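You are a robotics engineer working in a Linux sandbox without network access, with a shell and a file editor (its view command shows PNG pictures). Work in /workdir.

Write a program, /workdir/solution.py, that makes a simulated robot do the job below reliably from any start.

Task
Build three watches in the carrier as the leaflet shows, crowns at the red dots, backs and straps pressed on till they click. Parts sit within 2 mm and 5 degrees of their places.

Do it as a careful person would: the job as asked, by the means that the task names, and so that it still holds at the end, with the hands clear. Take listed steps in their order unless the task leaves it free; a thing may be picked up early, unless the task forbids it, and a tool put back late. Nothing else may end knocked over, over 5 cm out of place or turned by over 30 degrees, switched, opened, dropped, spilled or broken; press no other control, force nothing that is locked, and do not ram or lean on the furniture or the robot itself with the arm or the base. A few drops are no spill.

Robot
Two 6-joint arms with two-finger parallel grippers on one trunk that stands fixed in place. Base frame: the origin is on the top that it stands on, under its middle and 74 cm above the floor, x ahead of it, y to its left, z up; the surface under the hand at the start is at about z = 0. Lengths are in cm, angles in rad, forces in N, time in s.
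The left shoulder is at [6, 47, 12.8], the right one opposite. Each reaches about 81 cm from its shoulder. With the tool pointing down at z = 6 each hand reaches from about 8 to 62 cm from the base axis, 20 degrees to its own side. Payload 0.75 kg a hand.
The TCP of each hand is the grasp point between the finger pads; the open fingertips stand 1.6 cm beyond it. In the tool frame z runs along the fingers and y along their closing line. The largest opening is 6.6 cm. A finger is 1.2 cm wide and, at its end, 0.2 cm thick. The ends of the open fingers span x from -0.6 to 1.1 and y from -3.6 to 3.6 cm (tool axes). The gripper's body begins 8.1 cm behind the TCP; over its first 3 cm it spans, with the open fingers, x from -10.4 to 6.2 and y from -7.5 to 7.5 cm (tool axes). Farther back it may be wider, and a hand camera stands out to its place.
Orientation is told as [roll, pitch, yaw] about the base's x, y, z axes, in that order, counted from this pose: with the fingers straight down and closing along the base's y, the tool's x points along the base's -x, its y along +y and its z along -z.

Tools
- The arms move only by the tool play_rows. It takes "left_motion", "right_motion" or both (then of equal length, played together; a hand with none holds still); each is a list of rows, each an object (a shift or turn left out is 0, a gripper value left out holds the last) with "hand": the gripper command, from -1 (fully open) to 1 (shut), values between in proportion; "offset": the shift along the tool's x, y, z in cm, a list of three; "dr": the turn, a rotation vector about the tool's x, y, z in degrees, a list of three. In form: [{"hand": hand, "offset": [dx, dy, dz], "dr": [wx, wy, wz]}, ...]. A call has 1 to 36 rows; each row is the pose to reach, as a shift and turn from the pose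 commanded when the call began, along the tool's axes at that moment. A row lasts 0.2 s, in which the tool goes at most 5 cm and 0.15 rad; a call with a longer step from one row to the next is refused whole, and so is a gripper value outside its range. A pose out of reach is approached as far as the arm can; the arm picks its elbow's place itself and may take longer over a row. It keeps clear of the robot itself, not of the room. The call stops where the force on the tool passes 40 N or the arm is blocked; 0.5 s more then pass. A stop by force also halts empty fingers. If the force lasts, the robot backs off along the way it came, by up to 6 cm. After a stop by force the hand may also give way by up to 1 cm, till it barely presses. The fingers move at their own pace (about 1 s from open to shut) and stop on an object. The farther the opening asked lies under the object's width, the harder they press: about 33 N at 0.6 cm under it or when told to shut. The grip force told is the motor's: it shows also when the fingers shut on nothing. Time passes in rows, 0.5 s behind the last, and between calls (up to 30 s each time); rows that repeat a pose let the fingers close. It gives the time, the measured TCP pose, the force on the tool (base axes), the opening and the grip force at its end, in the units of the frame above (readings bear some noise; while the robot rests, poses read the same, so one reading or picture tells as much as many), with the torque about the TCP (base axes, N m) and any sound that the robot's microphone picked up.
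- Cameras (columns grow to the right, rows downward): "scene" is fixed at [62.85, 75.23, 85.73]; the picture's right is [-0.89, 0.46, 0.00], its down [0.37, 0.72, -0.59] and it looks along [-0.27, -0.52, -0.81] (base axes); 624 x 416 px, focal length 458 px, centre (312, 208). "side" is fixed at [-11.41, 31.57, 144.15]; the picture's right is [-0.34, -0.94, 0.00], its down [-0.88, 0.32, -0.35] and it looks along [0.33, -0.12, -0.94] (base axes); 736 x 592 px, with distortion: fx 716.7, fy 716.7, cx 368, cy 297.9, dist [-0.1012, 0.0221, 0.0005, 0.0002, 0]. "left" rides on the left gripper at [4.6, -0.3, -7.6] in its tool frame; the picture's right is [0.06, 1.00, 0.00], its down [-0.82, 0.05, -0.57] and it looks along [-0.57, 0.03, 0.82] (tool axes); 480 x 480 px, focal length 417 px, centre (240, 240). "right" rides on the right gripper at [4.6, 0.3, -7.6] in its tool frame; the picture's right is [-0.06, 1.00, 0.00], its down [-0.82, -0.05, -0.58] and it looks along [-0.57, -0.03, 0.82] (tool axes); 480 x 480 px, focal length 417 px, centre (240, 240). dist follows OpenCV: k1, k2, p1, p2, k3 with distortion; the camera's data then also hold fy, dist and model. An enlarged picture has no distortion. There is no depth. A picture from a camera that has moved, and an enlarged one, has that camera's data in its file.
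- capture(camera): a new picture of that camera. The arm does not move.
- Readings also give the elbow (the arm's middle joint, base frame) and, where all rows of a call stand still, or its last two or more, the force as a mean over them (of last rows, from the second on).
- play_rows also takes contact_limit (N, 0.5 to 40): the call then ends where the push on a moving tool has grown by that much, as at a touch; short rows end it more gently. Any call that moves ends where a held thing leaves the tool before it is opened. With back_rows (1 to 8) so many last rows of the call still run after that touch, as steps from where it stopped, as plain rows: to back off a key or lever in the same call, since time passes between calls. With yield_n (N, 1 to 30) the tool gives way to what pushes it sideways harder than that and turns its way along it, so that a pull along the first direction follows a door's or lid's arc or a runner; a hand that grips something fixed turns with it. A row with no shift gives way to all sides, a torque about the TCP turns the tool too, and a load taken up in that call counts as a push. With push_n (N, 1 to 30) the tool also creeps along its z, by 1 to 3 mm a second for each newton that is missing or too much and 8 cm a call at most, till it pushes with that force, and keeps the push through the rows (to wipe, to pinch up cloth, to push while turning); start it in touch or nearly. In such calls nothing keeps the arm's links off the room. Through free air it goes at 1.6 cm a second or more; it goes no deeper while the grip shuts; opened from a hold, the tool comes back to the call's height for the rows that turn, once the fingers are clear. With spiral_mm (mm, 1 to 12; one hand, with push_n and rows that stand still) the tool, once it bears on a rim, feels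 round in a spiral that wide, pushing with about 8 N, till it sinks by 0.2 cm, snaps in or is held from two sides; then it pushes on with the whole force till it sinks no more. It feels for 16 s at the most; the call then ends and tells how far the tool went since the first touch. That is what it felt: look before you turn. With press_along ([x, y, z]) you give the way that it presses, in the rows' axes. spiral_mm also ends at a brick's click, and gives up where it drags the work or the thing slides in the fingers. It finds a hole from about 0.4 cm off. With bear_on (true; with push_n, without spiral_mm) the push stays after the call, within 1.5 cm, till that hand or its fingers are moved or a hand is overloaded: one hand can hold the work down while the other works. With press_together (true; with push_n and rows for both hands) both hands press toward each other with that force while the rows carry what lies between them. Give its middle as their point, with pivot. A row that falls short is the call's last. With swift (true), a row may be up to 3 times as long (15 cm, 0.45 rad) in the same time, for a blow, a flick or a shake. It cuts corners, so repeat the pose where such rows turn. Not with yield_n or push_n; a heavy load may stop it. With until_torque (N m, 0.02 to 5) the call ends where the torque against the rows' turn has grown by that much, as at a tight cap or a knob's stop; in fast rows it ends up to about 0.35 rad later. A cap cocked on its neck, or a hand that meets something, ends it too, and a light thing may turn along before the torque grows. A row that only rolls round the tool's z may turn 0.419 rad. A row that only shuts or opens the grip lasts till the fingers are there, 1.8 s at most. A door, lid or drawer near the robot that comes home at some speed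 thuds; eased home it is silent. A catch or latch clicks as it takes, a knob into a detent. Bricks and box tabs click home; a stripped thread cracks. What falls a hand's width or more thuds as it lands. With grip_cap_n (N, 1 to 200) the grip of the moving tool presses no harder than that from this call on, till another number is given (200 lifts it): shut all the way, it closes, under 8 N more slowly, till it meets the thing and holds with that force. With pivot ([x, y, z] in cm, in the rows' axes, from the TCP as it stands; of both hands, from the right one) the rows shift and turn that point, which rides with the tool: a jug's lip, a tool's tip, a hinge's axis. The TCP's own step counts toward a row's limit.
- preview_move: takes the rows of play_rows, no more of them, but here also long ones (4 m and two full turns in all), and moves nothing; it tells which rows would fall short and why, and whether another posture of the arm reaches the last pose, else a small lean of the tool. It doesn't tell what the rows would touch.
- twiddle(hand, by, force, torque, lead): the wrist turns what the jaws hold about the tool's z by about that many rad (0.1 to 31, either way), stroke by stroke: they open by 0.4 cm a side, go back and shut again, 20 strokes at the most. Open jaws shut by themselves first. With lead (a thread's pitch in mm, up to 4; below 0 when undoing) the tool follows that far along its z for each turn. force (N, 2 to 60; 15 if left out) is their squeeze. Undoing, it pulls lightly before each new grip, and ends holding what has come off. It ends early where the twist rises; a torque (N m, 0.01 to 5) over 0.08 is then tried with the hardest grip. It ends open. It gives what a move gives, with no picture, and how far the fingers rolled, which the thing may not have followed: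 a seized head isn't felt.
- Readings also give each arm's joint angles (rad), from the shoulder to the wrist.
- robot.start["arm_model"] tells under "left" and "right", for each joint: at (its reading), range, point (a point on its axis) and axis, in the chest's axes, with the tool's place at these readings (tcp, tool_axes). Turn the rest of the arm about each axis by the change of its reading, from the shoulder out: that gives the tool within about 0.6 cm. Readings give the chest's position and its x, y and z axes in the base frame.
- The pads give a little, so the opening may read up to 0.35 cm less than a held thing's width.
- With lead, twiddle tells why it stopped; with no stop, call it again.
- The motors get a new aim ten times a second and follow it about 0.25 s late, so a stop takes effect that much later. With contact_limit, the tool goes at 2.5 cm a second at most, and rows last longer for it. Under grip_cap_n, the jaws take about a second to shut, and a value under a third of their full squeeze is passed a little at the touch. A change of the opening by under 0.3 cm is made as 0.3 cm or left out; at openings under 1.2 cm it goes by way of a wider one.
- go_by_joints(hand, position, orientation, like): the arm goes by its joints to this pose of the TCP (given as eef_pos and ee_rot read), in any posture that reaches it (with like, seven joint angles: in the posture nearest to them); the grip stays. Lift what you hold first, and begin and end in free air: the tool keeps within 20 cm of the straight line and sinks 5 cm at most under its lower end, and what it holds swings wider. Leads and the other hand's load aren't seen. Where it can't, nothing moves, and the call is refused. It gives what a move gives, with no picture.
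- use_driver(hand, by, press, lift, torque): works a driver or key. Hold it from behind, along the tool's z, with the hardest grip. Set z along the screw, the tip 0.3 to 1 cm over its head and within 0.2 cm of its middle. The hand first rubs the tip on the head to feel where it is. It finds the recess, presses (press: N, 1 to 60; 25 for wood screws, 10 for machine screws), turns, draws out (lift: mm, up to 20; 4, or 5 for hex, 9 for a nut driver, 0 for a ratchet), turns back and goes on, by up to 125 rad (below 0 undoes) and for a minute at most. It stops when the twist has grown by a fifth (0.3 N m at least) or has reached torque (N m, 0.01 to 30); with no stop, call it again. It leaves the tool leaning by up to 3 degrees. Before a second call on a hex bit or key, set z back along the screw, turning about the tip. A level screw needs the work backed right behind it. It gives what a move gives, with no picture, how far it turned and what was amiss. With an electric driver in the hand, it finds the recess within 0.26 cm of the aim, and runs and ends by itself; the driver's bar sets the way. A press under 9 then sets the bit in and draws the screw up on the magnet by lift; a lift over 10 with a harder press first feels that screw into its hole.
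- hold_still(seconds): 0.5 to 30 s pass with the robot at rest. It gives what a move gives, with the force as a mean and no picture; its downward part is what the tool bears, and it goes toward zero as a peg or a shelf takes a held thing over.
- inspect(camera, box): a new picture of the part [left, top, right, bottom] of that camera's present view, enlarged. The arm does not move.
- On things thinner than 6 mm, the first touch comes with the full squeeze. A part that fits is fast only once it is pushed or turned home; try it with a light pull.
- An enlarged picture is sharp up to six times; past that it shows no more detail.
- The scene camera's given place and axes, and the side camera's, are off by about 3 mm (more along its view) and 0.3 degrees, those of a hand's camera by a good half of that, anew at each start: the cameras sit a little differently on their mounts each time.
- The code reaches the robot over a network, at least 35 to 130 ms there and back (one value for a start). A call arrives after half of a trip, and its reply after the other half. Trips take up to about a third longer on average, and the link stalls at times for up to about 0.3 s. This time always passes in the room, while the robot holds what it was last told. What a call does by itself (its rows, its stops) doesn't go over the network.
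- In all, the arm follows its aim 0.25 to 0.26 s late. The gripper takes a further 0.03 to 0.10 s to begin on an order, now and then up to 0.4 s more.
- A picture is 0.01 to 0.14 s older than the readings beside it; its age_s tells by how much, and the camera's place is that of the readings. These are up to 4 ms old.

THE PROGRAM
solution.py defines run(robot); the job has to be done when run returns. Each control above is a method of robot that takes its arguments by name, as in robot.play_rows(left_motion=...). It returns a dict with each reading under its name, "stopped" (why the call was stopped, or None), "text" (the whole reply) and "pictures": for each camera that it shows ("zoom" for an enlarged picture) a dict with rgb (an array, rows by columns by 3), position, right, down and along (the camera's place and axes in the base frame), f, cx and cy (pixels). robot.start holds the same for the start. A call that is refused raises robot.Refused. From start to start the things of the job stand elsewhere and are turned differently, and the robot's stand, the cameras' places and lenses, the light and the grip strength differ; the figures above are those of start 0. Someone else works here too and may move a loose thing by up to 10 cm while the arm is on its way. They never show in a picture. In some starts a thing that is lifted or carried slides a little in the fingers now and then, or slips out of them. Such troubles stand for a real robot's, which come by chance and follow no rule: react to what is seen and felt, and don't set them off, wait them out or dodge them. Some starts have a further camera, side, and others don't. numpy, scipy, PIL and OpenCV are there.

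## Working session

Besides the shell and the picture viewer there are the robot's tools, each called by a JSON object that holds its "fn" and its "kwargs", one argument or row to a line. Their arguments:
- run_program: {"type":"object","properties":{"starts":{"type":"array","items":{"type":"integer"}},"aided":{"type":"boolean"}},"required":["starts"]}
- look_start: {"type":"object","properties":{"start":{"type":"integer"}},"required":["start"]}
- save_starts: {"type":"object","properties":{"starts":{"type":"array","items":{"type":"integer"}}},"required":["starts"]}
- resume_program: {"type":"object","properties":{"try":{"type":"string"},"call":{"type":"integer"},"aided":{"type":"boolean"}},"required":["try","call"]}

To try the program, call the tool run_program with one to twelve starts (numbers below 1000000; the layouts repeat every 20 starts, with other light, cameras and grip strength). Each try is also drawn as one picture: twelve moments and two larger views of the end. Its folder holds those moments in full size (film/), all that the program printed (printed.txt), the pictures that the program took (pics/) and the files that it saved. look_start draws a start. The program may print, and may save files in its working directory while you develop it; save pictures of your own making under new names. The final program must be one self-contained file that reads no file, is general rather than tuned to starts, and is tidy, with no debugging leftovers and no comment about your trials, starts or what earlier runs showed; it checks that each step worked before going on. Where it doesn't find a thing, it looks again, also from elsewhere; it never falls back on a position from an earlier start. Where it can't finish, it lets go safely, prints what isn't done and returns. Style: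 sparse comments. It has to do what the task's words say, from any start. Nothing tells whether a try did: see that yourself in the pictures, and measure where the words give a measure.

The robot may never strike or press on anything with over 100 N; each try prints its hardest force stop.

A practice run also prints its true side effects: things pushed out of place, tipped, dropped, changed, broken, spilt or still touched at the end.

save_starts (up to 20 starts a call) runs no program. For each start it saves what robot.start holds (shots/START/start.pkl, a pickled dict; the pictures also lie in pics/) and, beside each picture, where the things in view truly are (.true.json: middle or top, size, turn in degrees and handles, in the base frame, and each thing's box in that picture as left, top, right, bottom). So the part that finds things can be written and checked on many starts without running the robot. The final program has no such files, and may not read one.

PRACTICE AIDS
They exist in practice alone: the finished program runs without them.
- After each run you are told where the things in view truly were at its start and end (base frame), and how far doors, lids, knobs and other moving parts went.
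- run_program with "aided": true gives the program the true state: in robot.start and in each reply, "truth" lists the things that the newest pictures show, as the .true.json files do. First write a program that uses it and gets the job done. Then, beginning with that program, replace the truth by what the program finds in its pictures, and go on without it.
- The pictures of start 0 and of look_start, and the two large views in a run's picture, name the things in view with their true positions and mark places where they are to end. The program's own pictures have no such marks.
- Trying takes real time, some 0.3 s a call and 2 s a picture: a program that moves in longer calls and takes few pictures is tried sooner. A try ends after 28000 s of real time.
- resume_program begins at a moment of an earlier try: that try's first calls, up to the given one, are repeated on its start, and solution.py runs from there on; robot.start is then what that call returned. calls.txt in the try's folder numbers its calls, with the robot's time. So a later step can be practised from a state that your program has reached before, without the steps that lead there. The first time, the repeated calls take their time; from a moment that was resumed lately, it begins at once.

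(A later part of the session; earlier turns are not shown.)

```bash
cd /workdir && ls && wc -l src/*.py && cat src/g_job.py
```

```text
an1.py
an10.py
an11.py
an12.py
an13.py
an14.py
an15.py
an2.py
an3.py
an4.py
an5.py
an6.py
an7.py
an8.py
an9.py
b1.pkl
body.py
body_main.py
body_press.py
bundle.py
carriers.pkl
dbg.py
dev.py
geo.py
hooks.py
kin.py
lg.sh
lib0.py
mk.sh
mont.py
o1.txt
o2.txt
ov.py
pics
plot.py
resume.py
runs
shapefit.py
shapes_p.py
shots
sm.sh
solution.py
src
src_v1
start0
survey.py
t1.py
t10.py
t11.py
t12.py
t13.py
t14.py
t15.py
t2.py
t3.py
t4.py
t5.py
t6.py
t7.py
t8.py
t9.py
td.py
truth.py
v
zv.py
  133 src/a_geom.py
  213 src/b_view.py
  103 src/c_parts.py
  169 src/c_search.py
   50 src/d_kin.py
  260 src/e_arm.py
  651 src/g_job.py
 1579 total


# ---------------------------------------------------------------- the job

class Hold:
    """A way to grip a part: the fingertips' place and turn on it, its width there, and whether it can be seated so."""

    def __init__(self, point, yaw, width, cost=0.0, seats=True):
        self.hand, self.width, self.cost, self.seats = upright(*point, np.radians(yaw)), width, cost, seats


class Kind:
    """How a kind of part is handled. entry and release are heights over the seat; play is the leeway sideways."""

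    def __init__(self, side, ground, z, base, seat, room, squeeze, entry, release, play, top, holds):
        self.side, self.ground, self.z = side, ground, z
        self.base, self.seat = base, pose(seat)
        self.room, self.squeeze, self.top, self.holds = room, squeeze, top, holds
        self.entry, self.release, self.play = entry, release, play


def strap_holds(*places):
    return [Hold((0, y, 0.25), yaw, 2.2, 0.7 * k + 2 * (yaw < 0), k < 2) for k, y in enumerate(places) for yaw in (90, -90)]


KINDS = {
    'case': Kind('left', 'mat', 0.0, None, (0, 0, 0.035), 1.0, 10, 0.36, (-0.1, 0.15), 0.15, None,
                 [Hold((0, 0, 0.58), yaw, 4.6, yaw / 1800) for yaw in (0, 180)]
                 + [Hold((0, y, 0.58), yaw, 3.9, 1.5) for yaw in (90, -90) for y in (-0.95, 0.95)]),
    'board': Kind('left', 'tray', 1.3, 'case', (0, 0, 0.325), 0.32, 8, 0.75, (0.45, 0.78), 0.15, (0, -0.2, 0.12),
                  [Hold((0, y, 0.12), yaw, 2.6, 0.1 * (yaw < 0) + 1.5 * (k > 0))
                   for k, y in enumerate((-0.35, 0.35, -1.05)) for yaw in (90, -90)]),
    'cell': Kind('left', 'tray', 1.3, 'board', (0, -0.35, 0.12), 0.9, 6, 0.3, (-0.1, 0.1), 0.07, (0, 0, 0.35),
                 [Hold((0, 0, 0.18), yaw, 2.1, 0.1 * (yaw < 0)) for yaw in (90, -90)]
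                 + [Hold((0, 0, 0.18), yaw, 2.5, 1.0, False) for yaw in (0, 180)]),
    'back': Kind('right', 'tray', 1.3, 'case', (0, 0, 0.78), 0.9, 8, 0.3, (0.0, 0.3), 0.12, (0, 0, 0.6),
                 [Hold((0, 0, 0.12), yaw, 3.8 if yaw % 180 else 4.5, 0.1 * k) for k, yaw in enumerate((180, 0, 90, -90))]),
    'buckle': Kind('right', 'tray', 1.0, 'case', (0, -2.35, 0.325), 1.0, 10, 0.63, (0.0, 0.4), 0.15, (0, -0.35, 0.6),
                   strap_holds(-3.1, -4.3, -1.8, -5.6)),
    'holed': Kind('right', 'tray', 1.0, 'case', (0, 2.35, 0.325), 1.0, 10, 0.63, (0.0, 0.4), 0.15, (0, 0.35, 0.6),
                  strap_holds(1.8, 5.0, 3.4, 7.0)),
}
PRESSED = ('back', 'buckle', 'holed')
ENLARGED = {'cell': ((0, 0, 0.4), 3.2)}
SPARE = {'case': (-8.6, 8.6), 'board': (-9.6, -6.5, 8.6), 'cell': (-10, -6.5, 8.6), 'back': (-9.4, -6.5, 8.6),
         'buckle': (-3.3, 14.5), 'holed': (-12.0, 2.8)}
VIEWS = {'left': [(38, 20, 0), (36, 44, 0), (17, 14, -90), (17, 33, -150), (53, 42, 0), (30, 58, 40), (26, 28, 0),
                  (29, 3, 0), (14, 0, -90), (46, 30, 0), (20, 64, 90)],
         'right': [(27, -24, 0), (28, -44, 0), (22, -33, 30), (36, -34, 0), (36, -50, 0), (24, -14, 0), (34, -16, 0),
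                   (20, -48, 60), (20, -24, 60), (28, -60, -30), (29, -3, 0)]}
BODY = np.array([[x, k * y, -z] for k in (-1, 0, 1) for x, y, z in (
    (-10.6, 3, 10), (-10.6, 3, 16), (-6.5, 5, 10), (-2.5, 7.5, 10), (2.5, 7.5, 10), (6.5, 2.5, 10))])
CARRY = 5.5
ATTEMPTS = 14


def leaning(hand, degrees):
    return hand @ pose(R=turn([0, -np.radians(degrees), 0]))


def heading_of(hand):
    return np.arctan2(-hand[0, 1], hand[1, 1])


def fingertips(openings):
    """Points that the ends of the fingers take up at these openings, with a small margin."""
    return np.array([[x * (1 + 0.6 * up), k * (opening / 2 + thick * (0.22 + 0.4 * up)), 0.02 - up] for opening in openings
                     for k in (-1, 1) for x in (-0.6, -0.2, 0.2, 0.6) for thick in (0, 1) for up in (0, 0.25, 0.6, 1.2)])


class Part:
    def __init__(self, name, lane, tint):
        self.name, self.kind, self.lane = name, KINDS[name], lane
        self.tint = tint if tints_of(name)[0] else None
        self.label = '%s of the %s watch' % (name + ' strap' * (name in ('buckle', 'holed')), tint)
        self.shape = shape_of(name, self.tint)
        self.at = self.base = None
        self.trail, self.tried = [], []
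        self.done = self.clicked = False

    @property
    def seat(self):
        return (pose((self.lane, 0, 0)) if self.base is None else self.base.at) @ self.kind.seat

    def lose(self, *places):
        self.at, self.trail = None, [np.array(xy[:2]) for xy in places]

    def fault(self):
        """How far it is from its seat: sideways, in height, in tilt and in yaw."""
        off = inv(self.seat) @ self.at
        return norm(off[:2, 3]), off[2, 3], tilt_of(off), abs(yaw_of(off))

    def seated(self):
        """Whether it lies in its seat, or on it if it has yet to be pressed."""
        side, height, tilt, yaw = self.fault()
        if self.name in PRESSED:
            return side < 0.22 and height < 0.4 and tilt < 0.12 and yaw < 0.07
        return side < 0.17 and height < 0.13 and tilt < 0.06 and yaw < 0.07

    def caught(self):
        """Whether it hangs on the rim of its seat."""
        side, height, tilt, yaw = self.fault()
        return self.kind.top is not None and side < 0.3 and height < self.kind.entry + 0.1 and tilt < 0.3 and yaw < 0.15


class Job:
    def __init__(self, robot):
        self.arms = {side: Arm(robot, side) for side in ('left', 'right')}
        self.Refused = robot.Refused
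        self.parts, self.shots, self.gone = [], [], []
        self.carrier = self.shape = None
        self.fresh = {side: list(views) for side, views in VIEWS.items()}

    def other(self, arm):
        return self.arms['right' if arm.side == 'left' else 'left']

    # ------------------------------------------------------------ moving about

    def hazard(self, arm, hand):
        """How far the gripper's body would come into the room of the leaflet, the pole or the arm's own foot."""
        x, y, z = apply(hand, BODY).T
        depth = [6 - np.hypot(x, y), 11 - norm(np.c_[x, y] - arm.chain.shoulder[:2], axis=1)]
        if self.carrier is not None:
            depth.append(np.minimum(x - self.carrier[0, 3] - 21.5 - 0.55 * z, 36 - np.abs(y)) / 3)
        return 2 * max(0, np.max(depth))

    def strain(self, arm, hand, rise=3.0):
        """How awkward a hand pose is for an arm."""
        q = arm.joints_for(hand) if arm.span(hand) < 67 else None
        if q is None or (rise and arm.joints_for(lifted(hand, rise)) is None):
            return np.inf
        return (5 * max(0, 1.25 - q[2]) ** 2 + 12 * max(0, 0.9 - q[2]) + 4 * max(0, abs(q[5]) - 2.7)
                + self.hazard(arm, hand))

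    def park(self, arm):
        if not arm.parked:
            self.go(arm, upright(26, 42 * arm.sign, 20), alone=False)
            arm.parked = True

    def go(self, arm, goal, opening=None, height=CARRY, alone=True):
        if alone:
            self.park(self.other(arm))
        if self.carrier is not None and (norm(apart(arm.hand, goal)[:3]) > 12 or norm(apart(arm.hand, goal)[3:]) > 0.6):
            # Beside the leaflet the hand comes and goes without turning.
            for T in (arm.hand, goal):
                if T[0, 3] > self.carrier[0, 3] + 18:
                    via = pose((self.carrier[0, 3] + 11, T[1, 3] + 3 * arm.sign, max(T[2, 3], height)), T[:3, :3])
                    if arm.joints_for(via) is not None:
                        arm.travel(via, height, opening)
        arm.travel(goal, height, opening)

    def view(self, arm, x, y, heading, height):
        """The best hand pose from which to look at a place, or None."""
        options = []
        for swing in np.radians([0, 30, -30, 60, -60, 90, -90, 135, -135, 180]):
            for lean in (0, 12, -12):
                back = (0.38 + 0.025 * lean) * height
                hand = leaning(flat(x, y, height, heading + swing) @ upright(-back, 0, 0), lean)
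                options.append((self.strain(arm, hand, 0) + 0.8 * abs(swing) + lean / 30, hand))
            if min(cost for cost, _ in options) < 0.8 * abs(swing) + 0.3:
                break
        cost, hand = min(options, key=lambda option: option[0])
        return hand if cost < 8 else None

    def shoot(self, arm, x, y, heading, height=23.0):
        hand = self.view(arm, x, y, heading, height)
        if hand is None:
            return None
        self.go(arm, hand, OPEN)
        pic = arm.look()
        pic.found, pic.arm = {}, arm
        self.shots.append(pic)
        return pic

    # ------------------------------------------------------------ the carrier

    def find_carrier(self):
        plain = shape_of('carrier', ('other',) * 3)
        labels = [[], [], []]
        for arm in (self.arms['right'], self.arms['left']):
            places = [(30, 3 * arm.sign), (30, 14 * arm.sign), (22, 5 * arm.sign), (38, 5 * arm.sign), (30, -6 * arm.sign)]
            if self.carrier is not None:
                places.insert(0, apply(self.carrier, (-4 * arm.sign, 0, 0))[:2])
            for x, y in places:
                pic = self.shoot(arm, x, y, 0.0, 19.0)
                nests = detect(pic, 'nest', 'plate', 1.4, -np.pi / 2) if pic else []
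                fits = [fit(pic, plain, inv(pic.eye) @ T @ pose((-lane, 0, 0)), [1, 1, 1, 0.06, 0.06, 0.06], pic.blocked,
                            reach=16) for _, T, _ in nests[:2] for lane in LANES]
                best = max(fits, key=lambda f: f.count * f.share, default=None)
                if best is not None and best.share > 0.7:
                    self.carrier = arm.learn(pic, best.M)
                    arm.note_carrier(self.carrier)
                    for seen, lane in zip(labels, LANES):
                        like = Likeness(pic, [(shape_of('nest', 'pink'), best.M @ pose((lane, 0, 0)))] + pic.blocked)
                        if like.shown > 0.5 and 'pink' in like.colours:
                            seen.append((like.rosy['pink'], like.colours['pink'].sum() / like.colours['gold'].sum()))
                    if arm.side == 'right' or all(labels):
                        break
        if not (all(labels) and all(arm.carriers for arm in self.arms.values())):
            raise Trouble('the carrier was not found')
        rosy, light = np.array([np.max(seen, 0) for seen in labels]).T
        pink = rosy.argmax()
        black = min((k for k in range(3) if k != pink), key=lambda k: light[k])
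        self.prepare(tuple('pink' if k == pink else 'black' if k == black else 'white' for k in range(3)))

    def prepare(self, tints):
        self.tints, self.shape = tints, shape_of('carrier', tints)
        # Pink goes first, since in a glare it may pass for white.
        for name, kind in KINDS.items():
            for k in sorted(range(3), key=lambda k: tints[k] != 'pink'):
                part = Part(name, LANES[k], tints[k])
                part.base = next((p for p in self.parts if p.lane == part.lane and p.name == kind.base), None)
                self.parts.append(part)

    def scene(self, arm, pic, M, but=None):
        """All that a picture shows, with the carrier at M."""
        things = [(p.shape, M @ p.at) for p in self.parts if p.at is not None and p is not but]
        if arm.held not in (None, but):
            things.append((arm.held.shape, arm.mount @ arm.grasp))
        return things + [(self.shape, M)] * (but is not self) + pic.blocked

    def sight(self, arm, rough=False):
        """Look at the carrier and at what the hand holds; gives the picture, with the carrier's pose in it."""
        pic = arm.look()
        M = inv(pic.eye) @ arm.carrier()
        if rough:
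            for slide in (30, 60):
                f = fit(pic, self.shape, M, [1, 1, 1, 0.06, 0.06, 0.06], self.scene(arm, pic, M, self), slide=slide, reach=16)
                if f.share > 0.6:
                    break
            M = f.M
        if arm.held:
            self.check_grasp(arm, pic, self.scene(arm, pic, M, arm.held))
        f = fit(pic, self.shape, M, [1, 1, 1, 0.03, 0.03, 0.03], self.scene(arm, pic, M, self), slide=8, reach=5.5)
        if f.share < 0.55 or f.count < 40:
            raise Trouble('the carrier is not where it was')
        arm.note_carrier(arm.learn(pic, f.M))
        pic.M = f.M
        return pic

    def locate(self, arm, pic, part, M, doubt, others, ground, slide):
        """Fit a part that is expected at M in the picture, or within slide px of that."""
        reach = 5.5 if slide < 12 else 11
        if part.name in ENLARGED:
            middle, size = ENLARGED[part.name]
            at = apply(M, middle)
            zoom = arm.enlarge(pic, at, size + 2 * slide * at[2] / pic.f)
            pic, slide, reach = zoom, slide * zoom.f / pic.f, 1.5 * reach
        return fit(pic, part.shape, M, doubt, others, ground, slide, reach)

    def check_grasp(self, arm, pic, others):
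        """Fit the held part, which can only slide and turn between the pads."""
        part = arm.held

        def attempt(pitch, loose, slide):
            grasp = pose(R=turn([0, pitch, 0])) @ arm.grasp
            R, p = inv(grasp)[:3, :3], inv(grasp)[:3, 3]
            spread = np.block([[R, np.cross(p, R.T).T], [np.zeros((3, 3)), R]])
            spread *= [0.1 * loose, 0.03, 0.1 * loose, 0.008, 0.02 * loose, 0.008]
            return self.locate(arm, pic, part, arm.mount @ grasp, spread @ spread.T, others, 'plate', slide)

        if arm.opening < 1:
            raise Trouble('the %s has slipped from the fingers' % part.label)
        best = attempt(0, 1, 0)
        if best.share < 0.75:
            rival = max((attempt(pitch, 5, 30) for pitch in (0, 0.12, -0.12, 0.3, -0.3, 0.55, -0.55)), key=lambda f: f.count * f.share)
            if rival.count * rival.share > 1.3 * best.count * best.share:
                best = rival
        if best.share < 0.4:
            raise Trouble('the %s is not in the fingers as it was' % part.label)
        arm.grasp = inv(arm.mount) @ best.M

    def measure(self, arm, pic, part, doubt, slide=8):
        """Fit a part that lies on the carrier; says whether it showed."""
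        f = self.locate(arm, pic, part, pic.M @ part.at, doubt, self.scene(arm, pic, pic.M, part), 'plate', slide)
        if f.share > 0.5 and f.count > 25:
            part.at = inv(pic.M) @ f.M
            return True
        return False

    def shift_watch(self, arm, pic, lane):
< truncated lines 356-443 >
..., bounds(p.name).mean(0)) for p in self.parts if p.at is not None and not p.done and p is not part]
        spots = [pose((x, y, PLATE)) for x in (-4, 4) for y in SPARE[part.name]]
        return [T for T in spots if all(norm(apply(T, bounds(part.name).mean(0)) - at) > 7 for at in taken)] or spots

    def room(self, part, hold):
        """How much wider than the part the fingers can come down beside it; 0 if something is in their way."""
        if part.at is None:
            return part.kind.room if hold not in part.tried else min(part.kind.room, 0.5)
        things = [(self.shape, np.eye(4))] + [(p.shape, p.at) for p in self.parts if p.at is not None and p is not part]
        for room in (part.kind.room, 0.5, 0.32):
            points = apply(lifted(part.at @ hold.hand, 0.06), fingertips((hold.width + 0.1, hold.width + room + 0.1)))
            if room <= part.kind.room and not any(shape.holds(apply(inv(T), points)).any() for shape, T in things):
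                return room
        return 0

    def best_grip(self, arm, holds, poses):
        best = np.inf, None, None
        for hold, price in holds:
            for lean in (0, 6, -6, 12, -12, 18, -18):
                grip, cost = leaning(hold.hand, lean), price + (lean / 19) ** 2
                for T in poses:
                    if cost < best[0]:
                        cost += self.strain(arm, T @ grip)
                if cost < best[0]:
                    best = cost, hold, grip
        return best

    def plan(self, part, where):
        """The arm, hold and grip for a part that lies at where(arm), and the spare place, if it cannot go to its seat."""
        holds = [(hold, hold.cost + 1.2 * part.tried.count(hold) + 8 * (self.room(part, hold) == 0)) for hold in part.kind.holds]
        holds.sort(key=lambda pair: pair[1])
        options = [(*self.best_grip(arm, [pair for pair in holds if pair[0].seats], [where(arm), self.on_carrier(arm, part.seat)]),
                    arm, None) for arm in self.arms.values()]
        if min(option[0] for option in options) > 1.2:
            usual = [(hold, hold.cost) for hold in part.kind.holds if hold.seats]
            for spot in self.spare_places(part):
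                more = min(self.best_grip(arm, usual, [self.on_carrier(arm, T) for T in (spot, part.seat)])[0]
                           for arm in self.arms.values()) + (1.2 if part.at is None else 4)
                for arm in self.arms.values() if more < min(option[0] for option in options) else ():
                    cost, hold, grip = self.best_grip(arm, holds, [where(arm), self.on_carrier(arm, spot)])
                    options.append((cost + more, hold, grip, arm, spot))
        cost, hold, grip, arm, spot = min(options, key=lambda option: option[0])
        return (arm, hold, grip, spot) if cost < 40 else None

    # ------------------------------------------------------------ handling

    def servo(self, arm, observe, goal, across, low, high, tries=4, learn=True, spare=0.0):
        """Move until a look shows the hand at goal(): within across sideways (at the last try spare more), and between
        low and high over it."""
        for left in range(tries)[::-1]:
            arm.settle(goal(), across * 0.7, min(-low, high) * 0.7, 3 if learn else 1, learn)
            observe()
            point = arm.grasp if arm.held else np.eye(4)
            miss = apart(goal() @ point, arm.hand @ point)
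            if (norm(miss[:2]) < across + spare * (left == 0) and low < miss[2] < high and abs(miss[5]) < 0.025
                    and norm(miss[3:5]) < 0.05):
                return True
        return False

    def pick(self, arm, part, hold, grip, T):
        """Take a part that lies about at T."""
        kind, room = part.kind, self.room(part, hold) or 0.32
        where = [T]

        def observe(rough=False):
            if part.at is not None:
                pic = self.sight(arm, rough)
                if not self.measure(arm, pic, part, [0.2, 0.2, 0.1, 0.02, 0.02, 0.05], 15 if rough else 8):
                    part.lose(where[0][:, 3])
                    raise Trouble('the %s is not where it was put' % part.label)
                where[0] = arm.carrier() @ part.at
                return
            pic = arm.look()
            tilt = 0.04 if rough else 0.015
            f = max((self.locate(arm, pic, part, inv(pic.eye) @ where[0], [1, 1, 1, tilt, tilt, 0.1], pic.blocked, ground,
                                 35 if rough else 10) for ground in grounds), key=lambda f: f.share)
            if f.share < 0.5:
                raise Trouble('the %s is not where it was seen' % part.label)
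            where[0] = pic.eye @ f.M if tilt_of(pic.eye @ f.M) > 0.13 else arm.learn(pic, f.M)

        grounds = ('mat', 'tray') if part.trail else (kind.ground,)
        part.trail = [apply(T, bounds(part.name).mean(0))[:2]]
        clear = bounds(part.name)[1, 2] - grip[2, 3] + 0.35
        self.go(arm, lifted(T @ grip, 3.0), min(OPEN, hold.width + 2.5))
        observe(True)
        part.tried.append(hold)
        arm.fingers(hold.width + room)
        close = min(0.15, room / 4)
        if not self.servo(arm, observe, lambda: lifted(where[0] @ grip, clear), close, -0.25, 0.4, spare=0.05):
            raise Trouble('the hand did not come to rest over the %s' % part.label)
        sink = 0.08 if part.name == 'board' else 0
        if not self.servo(arm, observe, lambda: lifted(where[0] @ grip, -sink), close + 0.12, -0.15, 0.1 + sink, 3, False):
            raise Trouble('the fingers did not get down round the %s' % part.label)
        grasp = inv(arm.hand) @ where[0]
        arm.fingers(0, grip_cap_n=kind.squeeze)
        if abs(arm.opening - hold.width + 0.05) > 0.25:
            arm.fingers(hold.width + room)
            raise Trouble('the fingers missed the %s' % part.label)
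        square = np.zeros(6)
        square[1] = -(grasp @ grip)[1, 3]
        square[[3, 5]] = -turn_of(grasp @ grip)[[0, 2]]
        arm.held, arm.grasp, part.at, part.tried = part, step_pose(square) @ grasp, None, []
        arm.step(lifted(arm.hand, 1.5), False)

    def put(self, arm, spot):
        """Set the held part into its seat, or onto a spare place of the carrier."""
        part, kind = arm.held, arm.held.kind
        first, width = arm.grasp, arm.opening

        def goal(height):
            at = part.seat if spot is None else spot
            return lifted(self.on_carrier(arm, at), height) @ inv(arm.grasp)

        def observe(rough=False):
            self.sight(arm, rough)
            slid = step_of(arm.grasp @ inv(first))
            if spot is None and (abs(slid[0]) > 0.6 or abs(slid[4]) > 0.2):
                raise Trouble('the %s has slid in the fingers' % part.label)

        self.go(arm, goal(3.0))
        observe(True)
        for attempt in range(4):
            if spot is None:
                entry, (low, high), across, play = kind.entry, kind.release, 0.08, kind.play
                if part.name == 'cell':
                    # The fingertips come to rest on the board's frame.
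                    low, high = np.add(kind.release, max(0.1, 0.33 - inv(arm.grasp)[2, 3]))
            else:
                entry, (low, high), across, play = 0.8, (-0.2, 0.3), 0.25, 0.35
            aim = (low + high) / 2
            self.servo(arm, observe, lambda: goal(entry + 0.25), across, -0.2, 0.25)
            if self.servo(arm, observe, lambda: goal(aim), play, low - aim, high - aim, 3, False, 0.04 * attempt):
                break
        else:
            raise Trouble('the %s did not go down into its place' % part.label)
        at = inv(arm.carrier()) @ arm.hand @ arm.grasp
        inside = spot is None and part.name in ('board', 'cell')
        arm.fingers(width + (0.32 if inside else 0.8))
        if inside and part.name == 'board':
            # The open fingers would lift the case; they close again over the board, which has dropped into it.
            arm.fingers(width - 0.4)
            if arm.opening > width - 0.15:
                arm.fingers(0)
                raise Trouble('the %s did not drop into the case' % part.label)
        elif inside and arm.squeeze > 3:
            arm.fingers(arm.opening + 0.3)
        at[2, 3] = (part.seat if spot is None else spot)[2, 3] + 0.12 * (spot is None and part.name in PRESSED)
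        part.at, arm.held = at, None
        arm.step(lifted(arm.hand, 1.5), False)
        self.inspect(arm, part)

    def inspect(self, arm, part, rough=False):
        """Look at a part that was let go."""
        here = arm.hand
        back = 4.0 if part.name == 'holed' else 1.0
        hand = flat(0, 0, 2.0) @ pose(-back * np.array([np.cos(heading_of(here)), np.sin(heading_of(here)), 0])) @ here
        self.go(arm, hand if arm.joints_for(hand) is not None else here, OPEN, 0)
        pic = self.sight(arm, rough)
        if part.base:
            self.shift_watch(arm, pic, part.lane)
        if not ((not rough and self.measure(arm, pic, part, [0.2, 0.2, 0.2, 0.05, 0.05, 0.05]))
                or self.measure(arm, pic, part, [0.5, 0.5, 0.4, 0.2, 0.2, 0.2], 40)):
            part.lose(here[:, 3])
            raise Trouble('the %s is not where it was let go' % part.label)
        if part.seated() and part.name not in PRESSED:
            part.at = flat(*part.at[:2, 3], part.seat[2, 3], yaw_of(part.at))
            self.measure(arm, pic, part, [0.2, 0.2, 0.005, 0.002, 0.002, 0.05])

    def touch(self, part, spot, opening, point, forces, sway=0.0):
        """Bring the fingertips down to spot on the carrier and press at a point of it."""
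        turns = (0, np.pi) if opening or part.name in ('buckle', 'holed') else np.pi / 2 * np.array([1, -1, 2, 0])
        options = [(self.strain(arm, self.on_carrier(arm, hand)) + (lean / 9) ** 2 + arm.parked
                    + 0.2 * abs(wrap(heading_of(self.carrier @ hand) - heading_of(arm.hand))), arm, hand)
                   for arm in self.arms.values() for yaw in turns for lean in (0, 6, -6, 12, -12)
                   for hand in [spot @ leaning(upright(0, 0, 0, yaw), lean) @ pose((-0.45 * np.sign(lean), 0, 0))]]
        _, arm, hand = min(options, key=lambda option: option[0])

        def goal(height):
            return lifted(self.on_carrier(arm, hand), height)

        self.go(arm, goal(2.5), opening, 4.5)
        self.sight(arm, True)
        if not self.servo(arm, lambda: self.sight(arm), lambda: goal(0.6), 0.1, -0.2, 0.25, spare=0.1):
            raise Trouble('the hand did not come to rest over the %s' % part.label)
        clicks = arm.clicks
        arm.step(goal(0.1), False)
        arm.press(apply(inv(hand) @ spot, point), forces, sway)
        part.clicked |= arm.clicks > clicks
        self.free(arm)
        arm.step(goal(1.5), False)
        self.inspect(arm, part)

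    def nudge(self, part):
        """Rub a part down off the rim of its seat."""
        self.touch(part, flat(*apply(part.at, part.kind.top), yaw_of(part.seat)), 0, (0, 0, 0), (4,), 3.5)

    def press(self, part, again):
        """Press a back home with the shut fingers, or a strap with one finger while the other holds the watch down."""
        forces = (4, 8, 12, 16, 20, 23, 26, 29, 32)
        if part.name == 'back':
            return self.touch(part, part.seat @ pose(part.kind.top), 0, (0, 0, 0), forces)
        end, roll = np.sign(part.kind.top[1]), 0.064 + 0.015 * min(again, 2)
        spot = part.seat @ pose((0, -1.97 * end, 0.6 + 2.3 * roll), turn([-roll * end, 0, 0]))
        self.touch(part, spot, 4.4, (0, 1.8 * end, 0), forces)

    def free(self, arm):
        """Get the hand back into free air after a stop."""
        if arm.sent is None:
            for _ in range(4):
                if arm.hand[2, 3] > 4.5:
                    break
                arm.send([np.r_[arm.hand[2, :3] * k, 0, 0, 0] for k in (0.7, 1.4, 2.1, 2.1)])
            arm.anchor()

    def recover(self, blind=False):
        """Lift the hands clear after a fault, and lay down what one still holds."""
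        for arm in self.arms.values():
            part, place = arm.held, arm.hand[:2, 3]
            if part:
                arm.fingers(0)
                if arm.opening < 1:
                    arm.held, start = None, part.trail[0]
                    part.lose(place + unit(start - place) * min(5, norm(start - place)), (start + place) / 2, start)
            self.free(arm)
            if arm.hand[2, 3] < 4:
                arm.step(lifted(arm.hand, 1.5), False)
            if arm.held:
                spot = min(self.spare_places(part), key=lambda T: self.strain(arm, self.on_carrier(arm, T) @ inv(arm.grasp))
                           + 0.01 * norm(self.on_carrier(arm, T)[:2, 3] - place))
                if not blind:
                    return self.put(arm, spot)
                goal = self.on_carrier(arm, spot) @ inv(arm.grasp)
                goal = goal if self.strain(arm, goal) < 8 else upright(*place, 3.2, heading_of(arm.hand))
                self.go(arm, lifted(goal, 1.5))
                arm.settle(lifted(goal, 0.5), 0.5, 0.25)
                arm.fingers(arm.opening + 1)
                arm.held = None
                part.lose(arm.hand[:, 3])
                arm.step(lifted(arm.hand, 1.5), False)

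    def install(self, part):
        faults = nudges = presses = 0
        for _ in range(ATTEMPTS):
            try:
                if faults:
                    self.recover(faults > 1)
                    faults = 0
                T = self.find(part) if part.at is None else None
                if T is None and part.seated():
                    if part.name in PRESSED and not part.clicked:
                        presses += 1
                        self.press(part, presses - 1)
                    part.done = part.seated() and (part.clicked or part.name not in PRESSED)
                elif T is None and part.caught() and nudges < 2:
                    nudges += 1
                    self.nudge(part)
                else:
                    def where(arm):
                        return self.on_carrier(arm, part.at) if T is None else T
                    plan = self.plan(part, where)
                    if plan is None:
                        raise Trouble('the %s is out of reach' % part.label)
                    arm, hold, grip, spot = plan
                    nudges = 0
                    self.pick(arm, part, hold, grip, where(arm))
                    self.put(arm, spot)
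                if part.done:
                    return
            except Missing as trouble:
                print(trouble)
                return
            except (Trouble, self.Refused) as trouble:
                print(trouble)
                faults += 1
        self.recover(True)

    def run(self):
        self.find_carrier()
        for part in self.parts:
            if part.base is None or part.base.done:
                self.install(part)
        for arm in self.arms.values():
            self.park(arm)
```

```bash
cd /workdir && cat src/e_arm.py && cat src/d_kin.py
```

```text
OPEN = 6.6
STIFFNESS = np.array([215, 215, 215, 27, 27, 27.0])


class Trouble(Exception):
    """A step did not work."""


class Missing(Trouble):
    """A thing is nowhere to be seen."""


def lifted(T, height):
    return pose((0, 0, height)) @ T


def upright(x, y, z, yaw=0.0):
    return flat(x, y, z, yaw) @ pose(R=DOWN)


class Arm:
    """One arm. Its hand pose is that of the point between the fingertips, levelled by what its camera has seen."""

    def __init__(self, robot, side):
        self.robot, self.side = robot, side
        self.sign = 1 if side == 'left' else -1
        self.chain = Chain(robot.start, side)
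        self.levels, self.carriers, self.mounts = [], [], []
        self.trim = np.zeros((2, 6))
        self.sent = self.held = self.grasp = None
        self.parked, self.clicks = False, 0
        self.take(robot.start)
        self.socket = inv(Picture(robot.start['pictures'][side]).told) @ self.read
        self.mount = self.socket @ TIP

    def listen(self, reply):
        self.clicks += bool(re.search('heard:.*(snap|click)', reply.get('text', '')))
        return reply

    def take(self, reply):
        self.reply = self.listen(reply)
        self.opening, self.squeeze = reply[self.side + '_opening'], reply[self.side + '_grip_force']
        self.note(read_pose(reply, self.side), np.array(reply[self.side + '_joint angles'])[JOINTS])
        return reply

    def note(self, read, joints):
        q = self.chain.solve(read, joints)
        self.read, self.q = read, joints if q is None else q

    # The readings are off by a tilt that changes slowly from place to place.

    def level(self, at):
        if not self.levels:
            return np.eye(3)
        known = np.array(self.levels)
        weight = 1 / (((known[:, :2] - at[:2]) ** 2).sum(1) + 1) ** 2
        return turn([*(weight @ known[:, 2:] / weight.sum()), 0])

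    def learn(self, pic, M):
        """Level the hand by a thing that lies flat, at M in the picture; gives the thing's pose."""
        tip = self.read @ TIP
        up = (tip @ inv(self.mount) @ M)[:3, 2]
        self.levels = [k for k in self.levels if norm(k[:2] - tip[:2, 3]) > 5]
        self.levels.append(np.r_[tip[:2, 3], np.arcsin([up[1], -up[0]])])
        pic.eye = self.hand @ inv(self.mount)
        T = pic.eye @ M
        return flat(*T[:3, 3], yaw_of(T))

    @property
    def hand(self):
        tip = self.read @ TIP
        return pose(tip[:3, 3], self.level(tip[:3, 3]) @ tip[:3, :3])

    def reading_for(self, hand):
        return pose(hand[:3, 3], self.level(hand[:3, 3]).T @ hand[:3, :3]) @ inv(TIP)

    def carrier(self, near=None):
        """The carrier's pose as this arm saw it from the nearest place."""
        at = (self.hand if near is None else near)[:3, 3]
        return min(self.carriers, key=lambda k: norm(k[0] - at))[1]

    def note_carrier(self, T):
        at = self.hand[:3, 3]
        self.carriers = [k for k in self.carriers if norm(k[0] - at) > 5] + [(at, T)]

    def span(self, T):
        return norm((T[:3, 3] - self.chain.shoulder)[:2])

    def joints_for(self, hand):
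        """The joint angles for a hand pose, with the wrist rolled the least from where it is; None if there are none."""
        goal = self.reading_for(hand)
        out = goal[:3, 3] - self.chain.shoulder
        base = -self.sign * np.arctan2(out[1], out[0])
        bend = np.interp(self.span(goal), [15, 35, 50, 58], [0, 1, 2, 3])
        seed = [base, 0.4 * bend - 0.4, 2.5 - 0.6 * bend, 0, 1.0 + 0.2 * bend,
                wrap(base + self.sign * yaw_of(goal @ pose(R=DOWN)))]
        q = self.chain.solve(goal, seed)
        if q is None:
            return None
        q[5] = wrap(q[5])
        return q if (q > self.chain.limits[:, 0] + 0.03).all() and (q < self.chain.limits[:, 1] - 0.03).all() else None

    def friction(self, q):
        """How far each joint's aim must lead it to slide it down and to slide it up."""
        r = self.span(self.chain.forward(q)[0])
        down = [-2.5, np.interp(r, [20, 33, 45, 57], [-19, -33, -41, -51]), -14, -2, -4, -3]
        up = [3, np.interp(r, [20, 33, 45, 57], [3, -2, -5, -8]), 2, 3, 3, 3]
        return np.array([down, up]) * 1e-3 + self.trim

    def anchor(self):
        """Make the commanded pose a known one; the hand is in free air."""
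        goal = lifted(self.read, 1.0)
        self.take(self.robot.go_by_joints(
            hand=self.side, position=goal[:3, 3].tolist(), like=list(self.reply[self.side + '_joint angles']),
            orientation=Rotation.from_matrix(goal[:3, :3] @ DOWN).as_euler('xyz').tolist()))
        self.sent = goal

    def play(self, aims, opening=None, **options):
        """Play rows through the joint aims."""
        rows, last = [], self.sent
        for T in (self.chain.forward(q)[0] for q in aims):
            step = apart(last, T)
            count = int(max(norm(step[:3]) / 4.8, norm(step[3:]) / 0.145)) + 1
            for k in range(1, count + 1):
                rows.append(pose(last[:3, 3] + step[:3] * k / count, turn(step[3:] * k / count) @ last[:3, :3]))
            last = T
        for k in range(0, len(rows), 36):
            motion = [step_of(inv(self.sent) @ T) for T in rows[k:k + 36]]
            self.sent = rows[k:k + 36][-1]
            self.send(motion, opening, **options)
            if self.reply['stopped']:
                self.sent = None
                break
        return self.reply

    def send(self, steps, opening=None, **options):
        rows = [{'offset': [float(v) for v in s[:3]], 'dr': np.degrees(s[3:]).tolist()} for s in steps]
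        if opening is not None:
            rows[0]['hand'] = float(np.clip(1 - opening / 3.3, -1, 1))
        return self.take(self.robot.play_rows(**{self.side + '_motion': rows}, **options))

    def fingers(self, opening, **options):
        self.send([np.zeros(6)] * 2, opening, **options)

    def follow(self, path, opening=None):
        """Run through the joint angles of path, with the aims led against sag and friction."""
        path = np.vstack([self.q, path])
        lead = np.clip(np.diff(path, axis=0) / 3e-4, -1, 1)
        bands = np.array([self.friction(q) for q in path[1:]])
        aims = path[1:] + bands.mean(1) + lead * (bands[:, 1] - bands[:, 0]) / 2
        self.play([aims[0] - path[1] + path[0], *aims, aims[-1], path[-1] + bands[-1].mean(0)], opening)
        if self.sent is None:
            raise Trouble('the %s arm was stopped: %s' % (self.side, self.reply['stopped']))
        return lead[-1]

    def travel(self, goal, height=7.0, opening=None):
        """Go up to height, across and down to the hand pose goal."""
        end = self.joints_for(goal)
        if end is None:
            raise Trouble('the %s arm cannot reach %s' % (self.side, np.round(goal[:3, 3])))
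        if self.sent is None:
            self.anchor()
        self.parked = False
        here, there = self.read[:3, 3], self.reading_for(goal)[:3, 3]
        up, down = max(0, height - self.hand[2, 3]), max(0, height - goal[2, 3])
        count = int(max(norm(there - here) / 3.0, abs(end[5] - self.q[5]) / 0.1)) + 3
        across = (1 - np.cos(np.linspace(0, np.pi, count + 1)[1:])) / 4 + np.linspace(0, 0.5, count + 1)[1:]
        plan = [(0, up * s) for s in np.linspace(0, 1, int(np.ceil(up / 2.5)) + 1)[1:]]
        plan += [(s, up + (down - up) * s) for s in across]
        plan += [(1, down * s) for s in np.linspace(1, 0, int(np.ceil(down / 2)) + 1)[1:]]
        path, keep = [], min(self.span(self.read), self.span(goal), 22)
        for s, rise in plan:
            q = self.q + s * (end - self.q)
            T = pose(here + s * (there - here) + [0, 0, rise], self.chain.forward(q)[0][:3, :3])
            out = (T[:3, 3] - self.chain.shoulder) * [1, 1, 0]
            T[:3, 3] += unit(out) * max(0, keep - norm(out))
            found = self.chain.solve(T, q)
            path.append(np.clip(q if found is None else found, *(self.chain.limits + [0.02, -0.02]).T))
        self.follow(path, opening)
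        if norm(self.hand[:3, 3] - goal[:3, 3]) > 2.5:
            self.sent = None
            raise Trouble('the %s arm fell short' % self.side)

    def step(self, goal, learn=True):
        """One straight move to the hand pose goal. The elbow, which is coarse, is spared where a slight lean will do."""
        target = self.reading_for(goal)
        T, J = self.chain.forward(self.q)
        miss = apart(self.read @ TIP, target @ TIP)
        J[:3] += np.cross(J[3:].T, T[:3, :3] @ TIP[:3, 3]).T
        use, weight = [0, 1, 4, 5], np.array([1, 1, 1, 0.3, 0.3, 4])
        change = np.zeros(6)
        change[use] = np.linalg.lstsq(J[:, use] * weight[:, None], miss * weight, rcond=None)[0]
        if norm(miss[:3]) > 0.6 or norm((J @ change - miss)[3:]) > 0.016:
            q = self.chain.solve(target, self.q)
            if q is None:
                raise Trouble('the %s arm cannot reach' % self.side)
            change = q - self.q
        change *= np.abs(change) * np.maximum(norm(J[:3], axis=0), 3) > [0.02, 0.04, 0.02, 0.02, 0.02, 0.02]
        count = int(max(norm(miss[:3]) / 1.0, norm(miss[3:]) / 0.06)) + 1
        end = self.q + change
        lead = self.follow([self.q + change * k / count for k in range(1, count + 1)])
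        if learn:
            short = np.clip(end - self.q, -0.005, 0.005)
            self.trim += short * np.where(np.outer([-1, 1], lead) > 0, 0.25, 0.06 * (lead != 0))
            self.trim = np.clip(self.trim, -0.008, 0.008)

    def settle(self, goal, across=0.15, height=0.2, tries=3, learn=True):
        for k in range(tries + 1):
            miss = apart(self.hand, goal)
            if norm(miss[:2]) < across and abs(miss[2]) < height and norm(miss[3:]) < 0.02:
                return True
            if k < tries:
                self.step(goal, learn)
        return False

    def press(self, point, forces, sway=0.0):
        """Press straight down at a point of the hand, with each force in turn until it clicks.
        With sway, the wrist adds a sideways push that goes round."""
        T, J = self.chain.forward(self.q)
        J = J[:3] + np.cross(J[3:].T, T[:3, :3] @ apply(TIP, point)).T
        give = 0.01 * self.level(self.hand[:3, 3]) @ J / STIFFNESS
        band = self.friction(self.q)
        rest = self.q + band.mean(0)
        slide = rest + [0, np.ptp(band[:, 1]) / 2, 0, 0, 0, 0]
        angles = np.arange(16 if sway else 0) * np.pi / 4
        circle = sway * np.c_[np.cos(angles), np.sin(angles)] @ give[:2] * [1, 0, 0, 1, 1, 0]
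        last, clicks = 0, self.clicks
        for force in forces:
            ramp = [slide - give[2] * f for f in (*np.arange(last, force, 3), force)]
            self.play([*ramp, *(ramp[-1] + circle), ramp[-1], ramp[-1]])
            last = force
            if self.clicks > clicks or self.sent is None or self.reply[self.side + '_contact_force'][2] > 34:
                break
        if self.sent is not None:
            self.play([rest - give[2] * last * s for s in (0.75, 0.5, 0.25, 0, 0)])

    def look(self):
        pic = Picture(self.listen(self.robot.capture(camera=self.side))['pictures'][self.side])
        self.note(pic.told @ self.socket, self.q)
        if len(self.mounts) < 3 and self.opening > 6.4:
            told = self.socket @ TIP
            found = max((fit(pic, finger_shape(OPEN), told @ pose((0, 0, z)), [0.3] * 3 + [0.003] * 3, slide=25,
                             reach=16, fingers=True) for z in (-0.3, 0.3)), key=lambda f: f.count)
            if found.share > 0.75:
                self.mounts.append(step_of(inv(told) @ found.M))
                self.mount = told @ step_pose(np.median(self.mounts, 0))
        pic.eye = self.hand @ inv(self.mount)
        pic.blocked = [(finger_shape(self.opening, 8), self.mount)]
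        return pic

    def enlarge(self, pic, at, size):
        """An enlarged picture, size cm wide, round the point at of pic's camera."""
        half = int(np.clip(size / 2 * pic.f / at[2], 42, 200))
        u, v = np.clip(np.round(pic.project(at)), half, pic.size - half).astype(int).tolist()
        reply = self.listen(self.robot.inspect(camera=self.side, box=[u - half, v - half, u + half, v + half]))
        zoom = Picture(reply['pictures']['zoom'])
        zoom.eye, zoom.blocked = pic.eye, pic.blocked
        return zoom


# ---------------------------------------------------------------- arms

JOINTS = [0, 1, 3, 4, 5, 6]
TIP = pose((0.25, 0, 1.6))


def read_pose(reply, side):
    return pose(reply[side + '_eef_pos'], Rotation.from_euler('xyz', reply[side + '_ee_rot']).as_matrix() @ DOWN)


def apart(A, B):
    """The shift and turn (base axes) that lead from pose A to pose B."""
    return np.r_[B[:3, 3] - A[:3, 3], turn_of(B[:3, :3] @ A[:3, :3].T)]


class Chain:
    def __init__(self, start, side):
        model = start['arm_model'][side]
        chest = pose(start['chest position'], np.array(start['chest axes']).T)
        self.at = np.array(model['at'])[JOINTS]
        self.limits = np.array(model['range'])[JOINTS]
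        self.points = apply(chest, np.array(model['point'])[JOINTS])
        self.axes = unit(np.array(model['axis'])[JOINTS]) @ chest[:3, :3].T
        u, _, vt = np.linalg.svd(np.array(model['tool_axes']).T)
        self.tool = chest @ pose(model['tcp'], u @ vt)
        self.shoulder = self.points[1]

    def forward(self, q):
        T, points, axes = np.eye(4), [], []
        for point, axis, R in zip(self.points, self.axes, turn(self.axes * (q - self.at)[:, None])):
            points.append(apply(T, point))
            axes.append(T[:3, :3] @ axis)
            T = T @ pose(point - R @ point, R)
        T = T @ self.tool
        return T, np.c_[np.cross(axes, T[:3, 3] - np.array(points)), axes].T

    def solve(self, goal, q):
        """The joint angles near q that give goal, or None."""
        q = np.array(q, float)
        scale = np.array([1, 1, 1, 20, 20, 20.0])
        for _ in range(40):
            T, J = self.forward(q)
            miss, J = apart(T, goal) * scale, J * scale[:, None]
            if norm(miss) < 1e-4:
                return q
            dq = np.linalg.solve(J.T @ J + 0.05 * np.eye(6), J.T @ miss)
            q += dq * min(1, 0.4 / np.abs(dq).max())
        return None
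```

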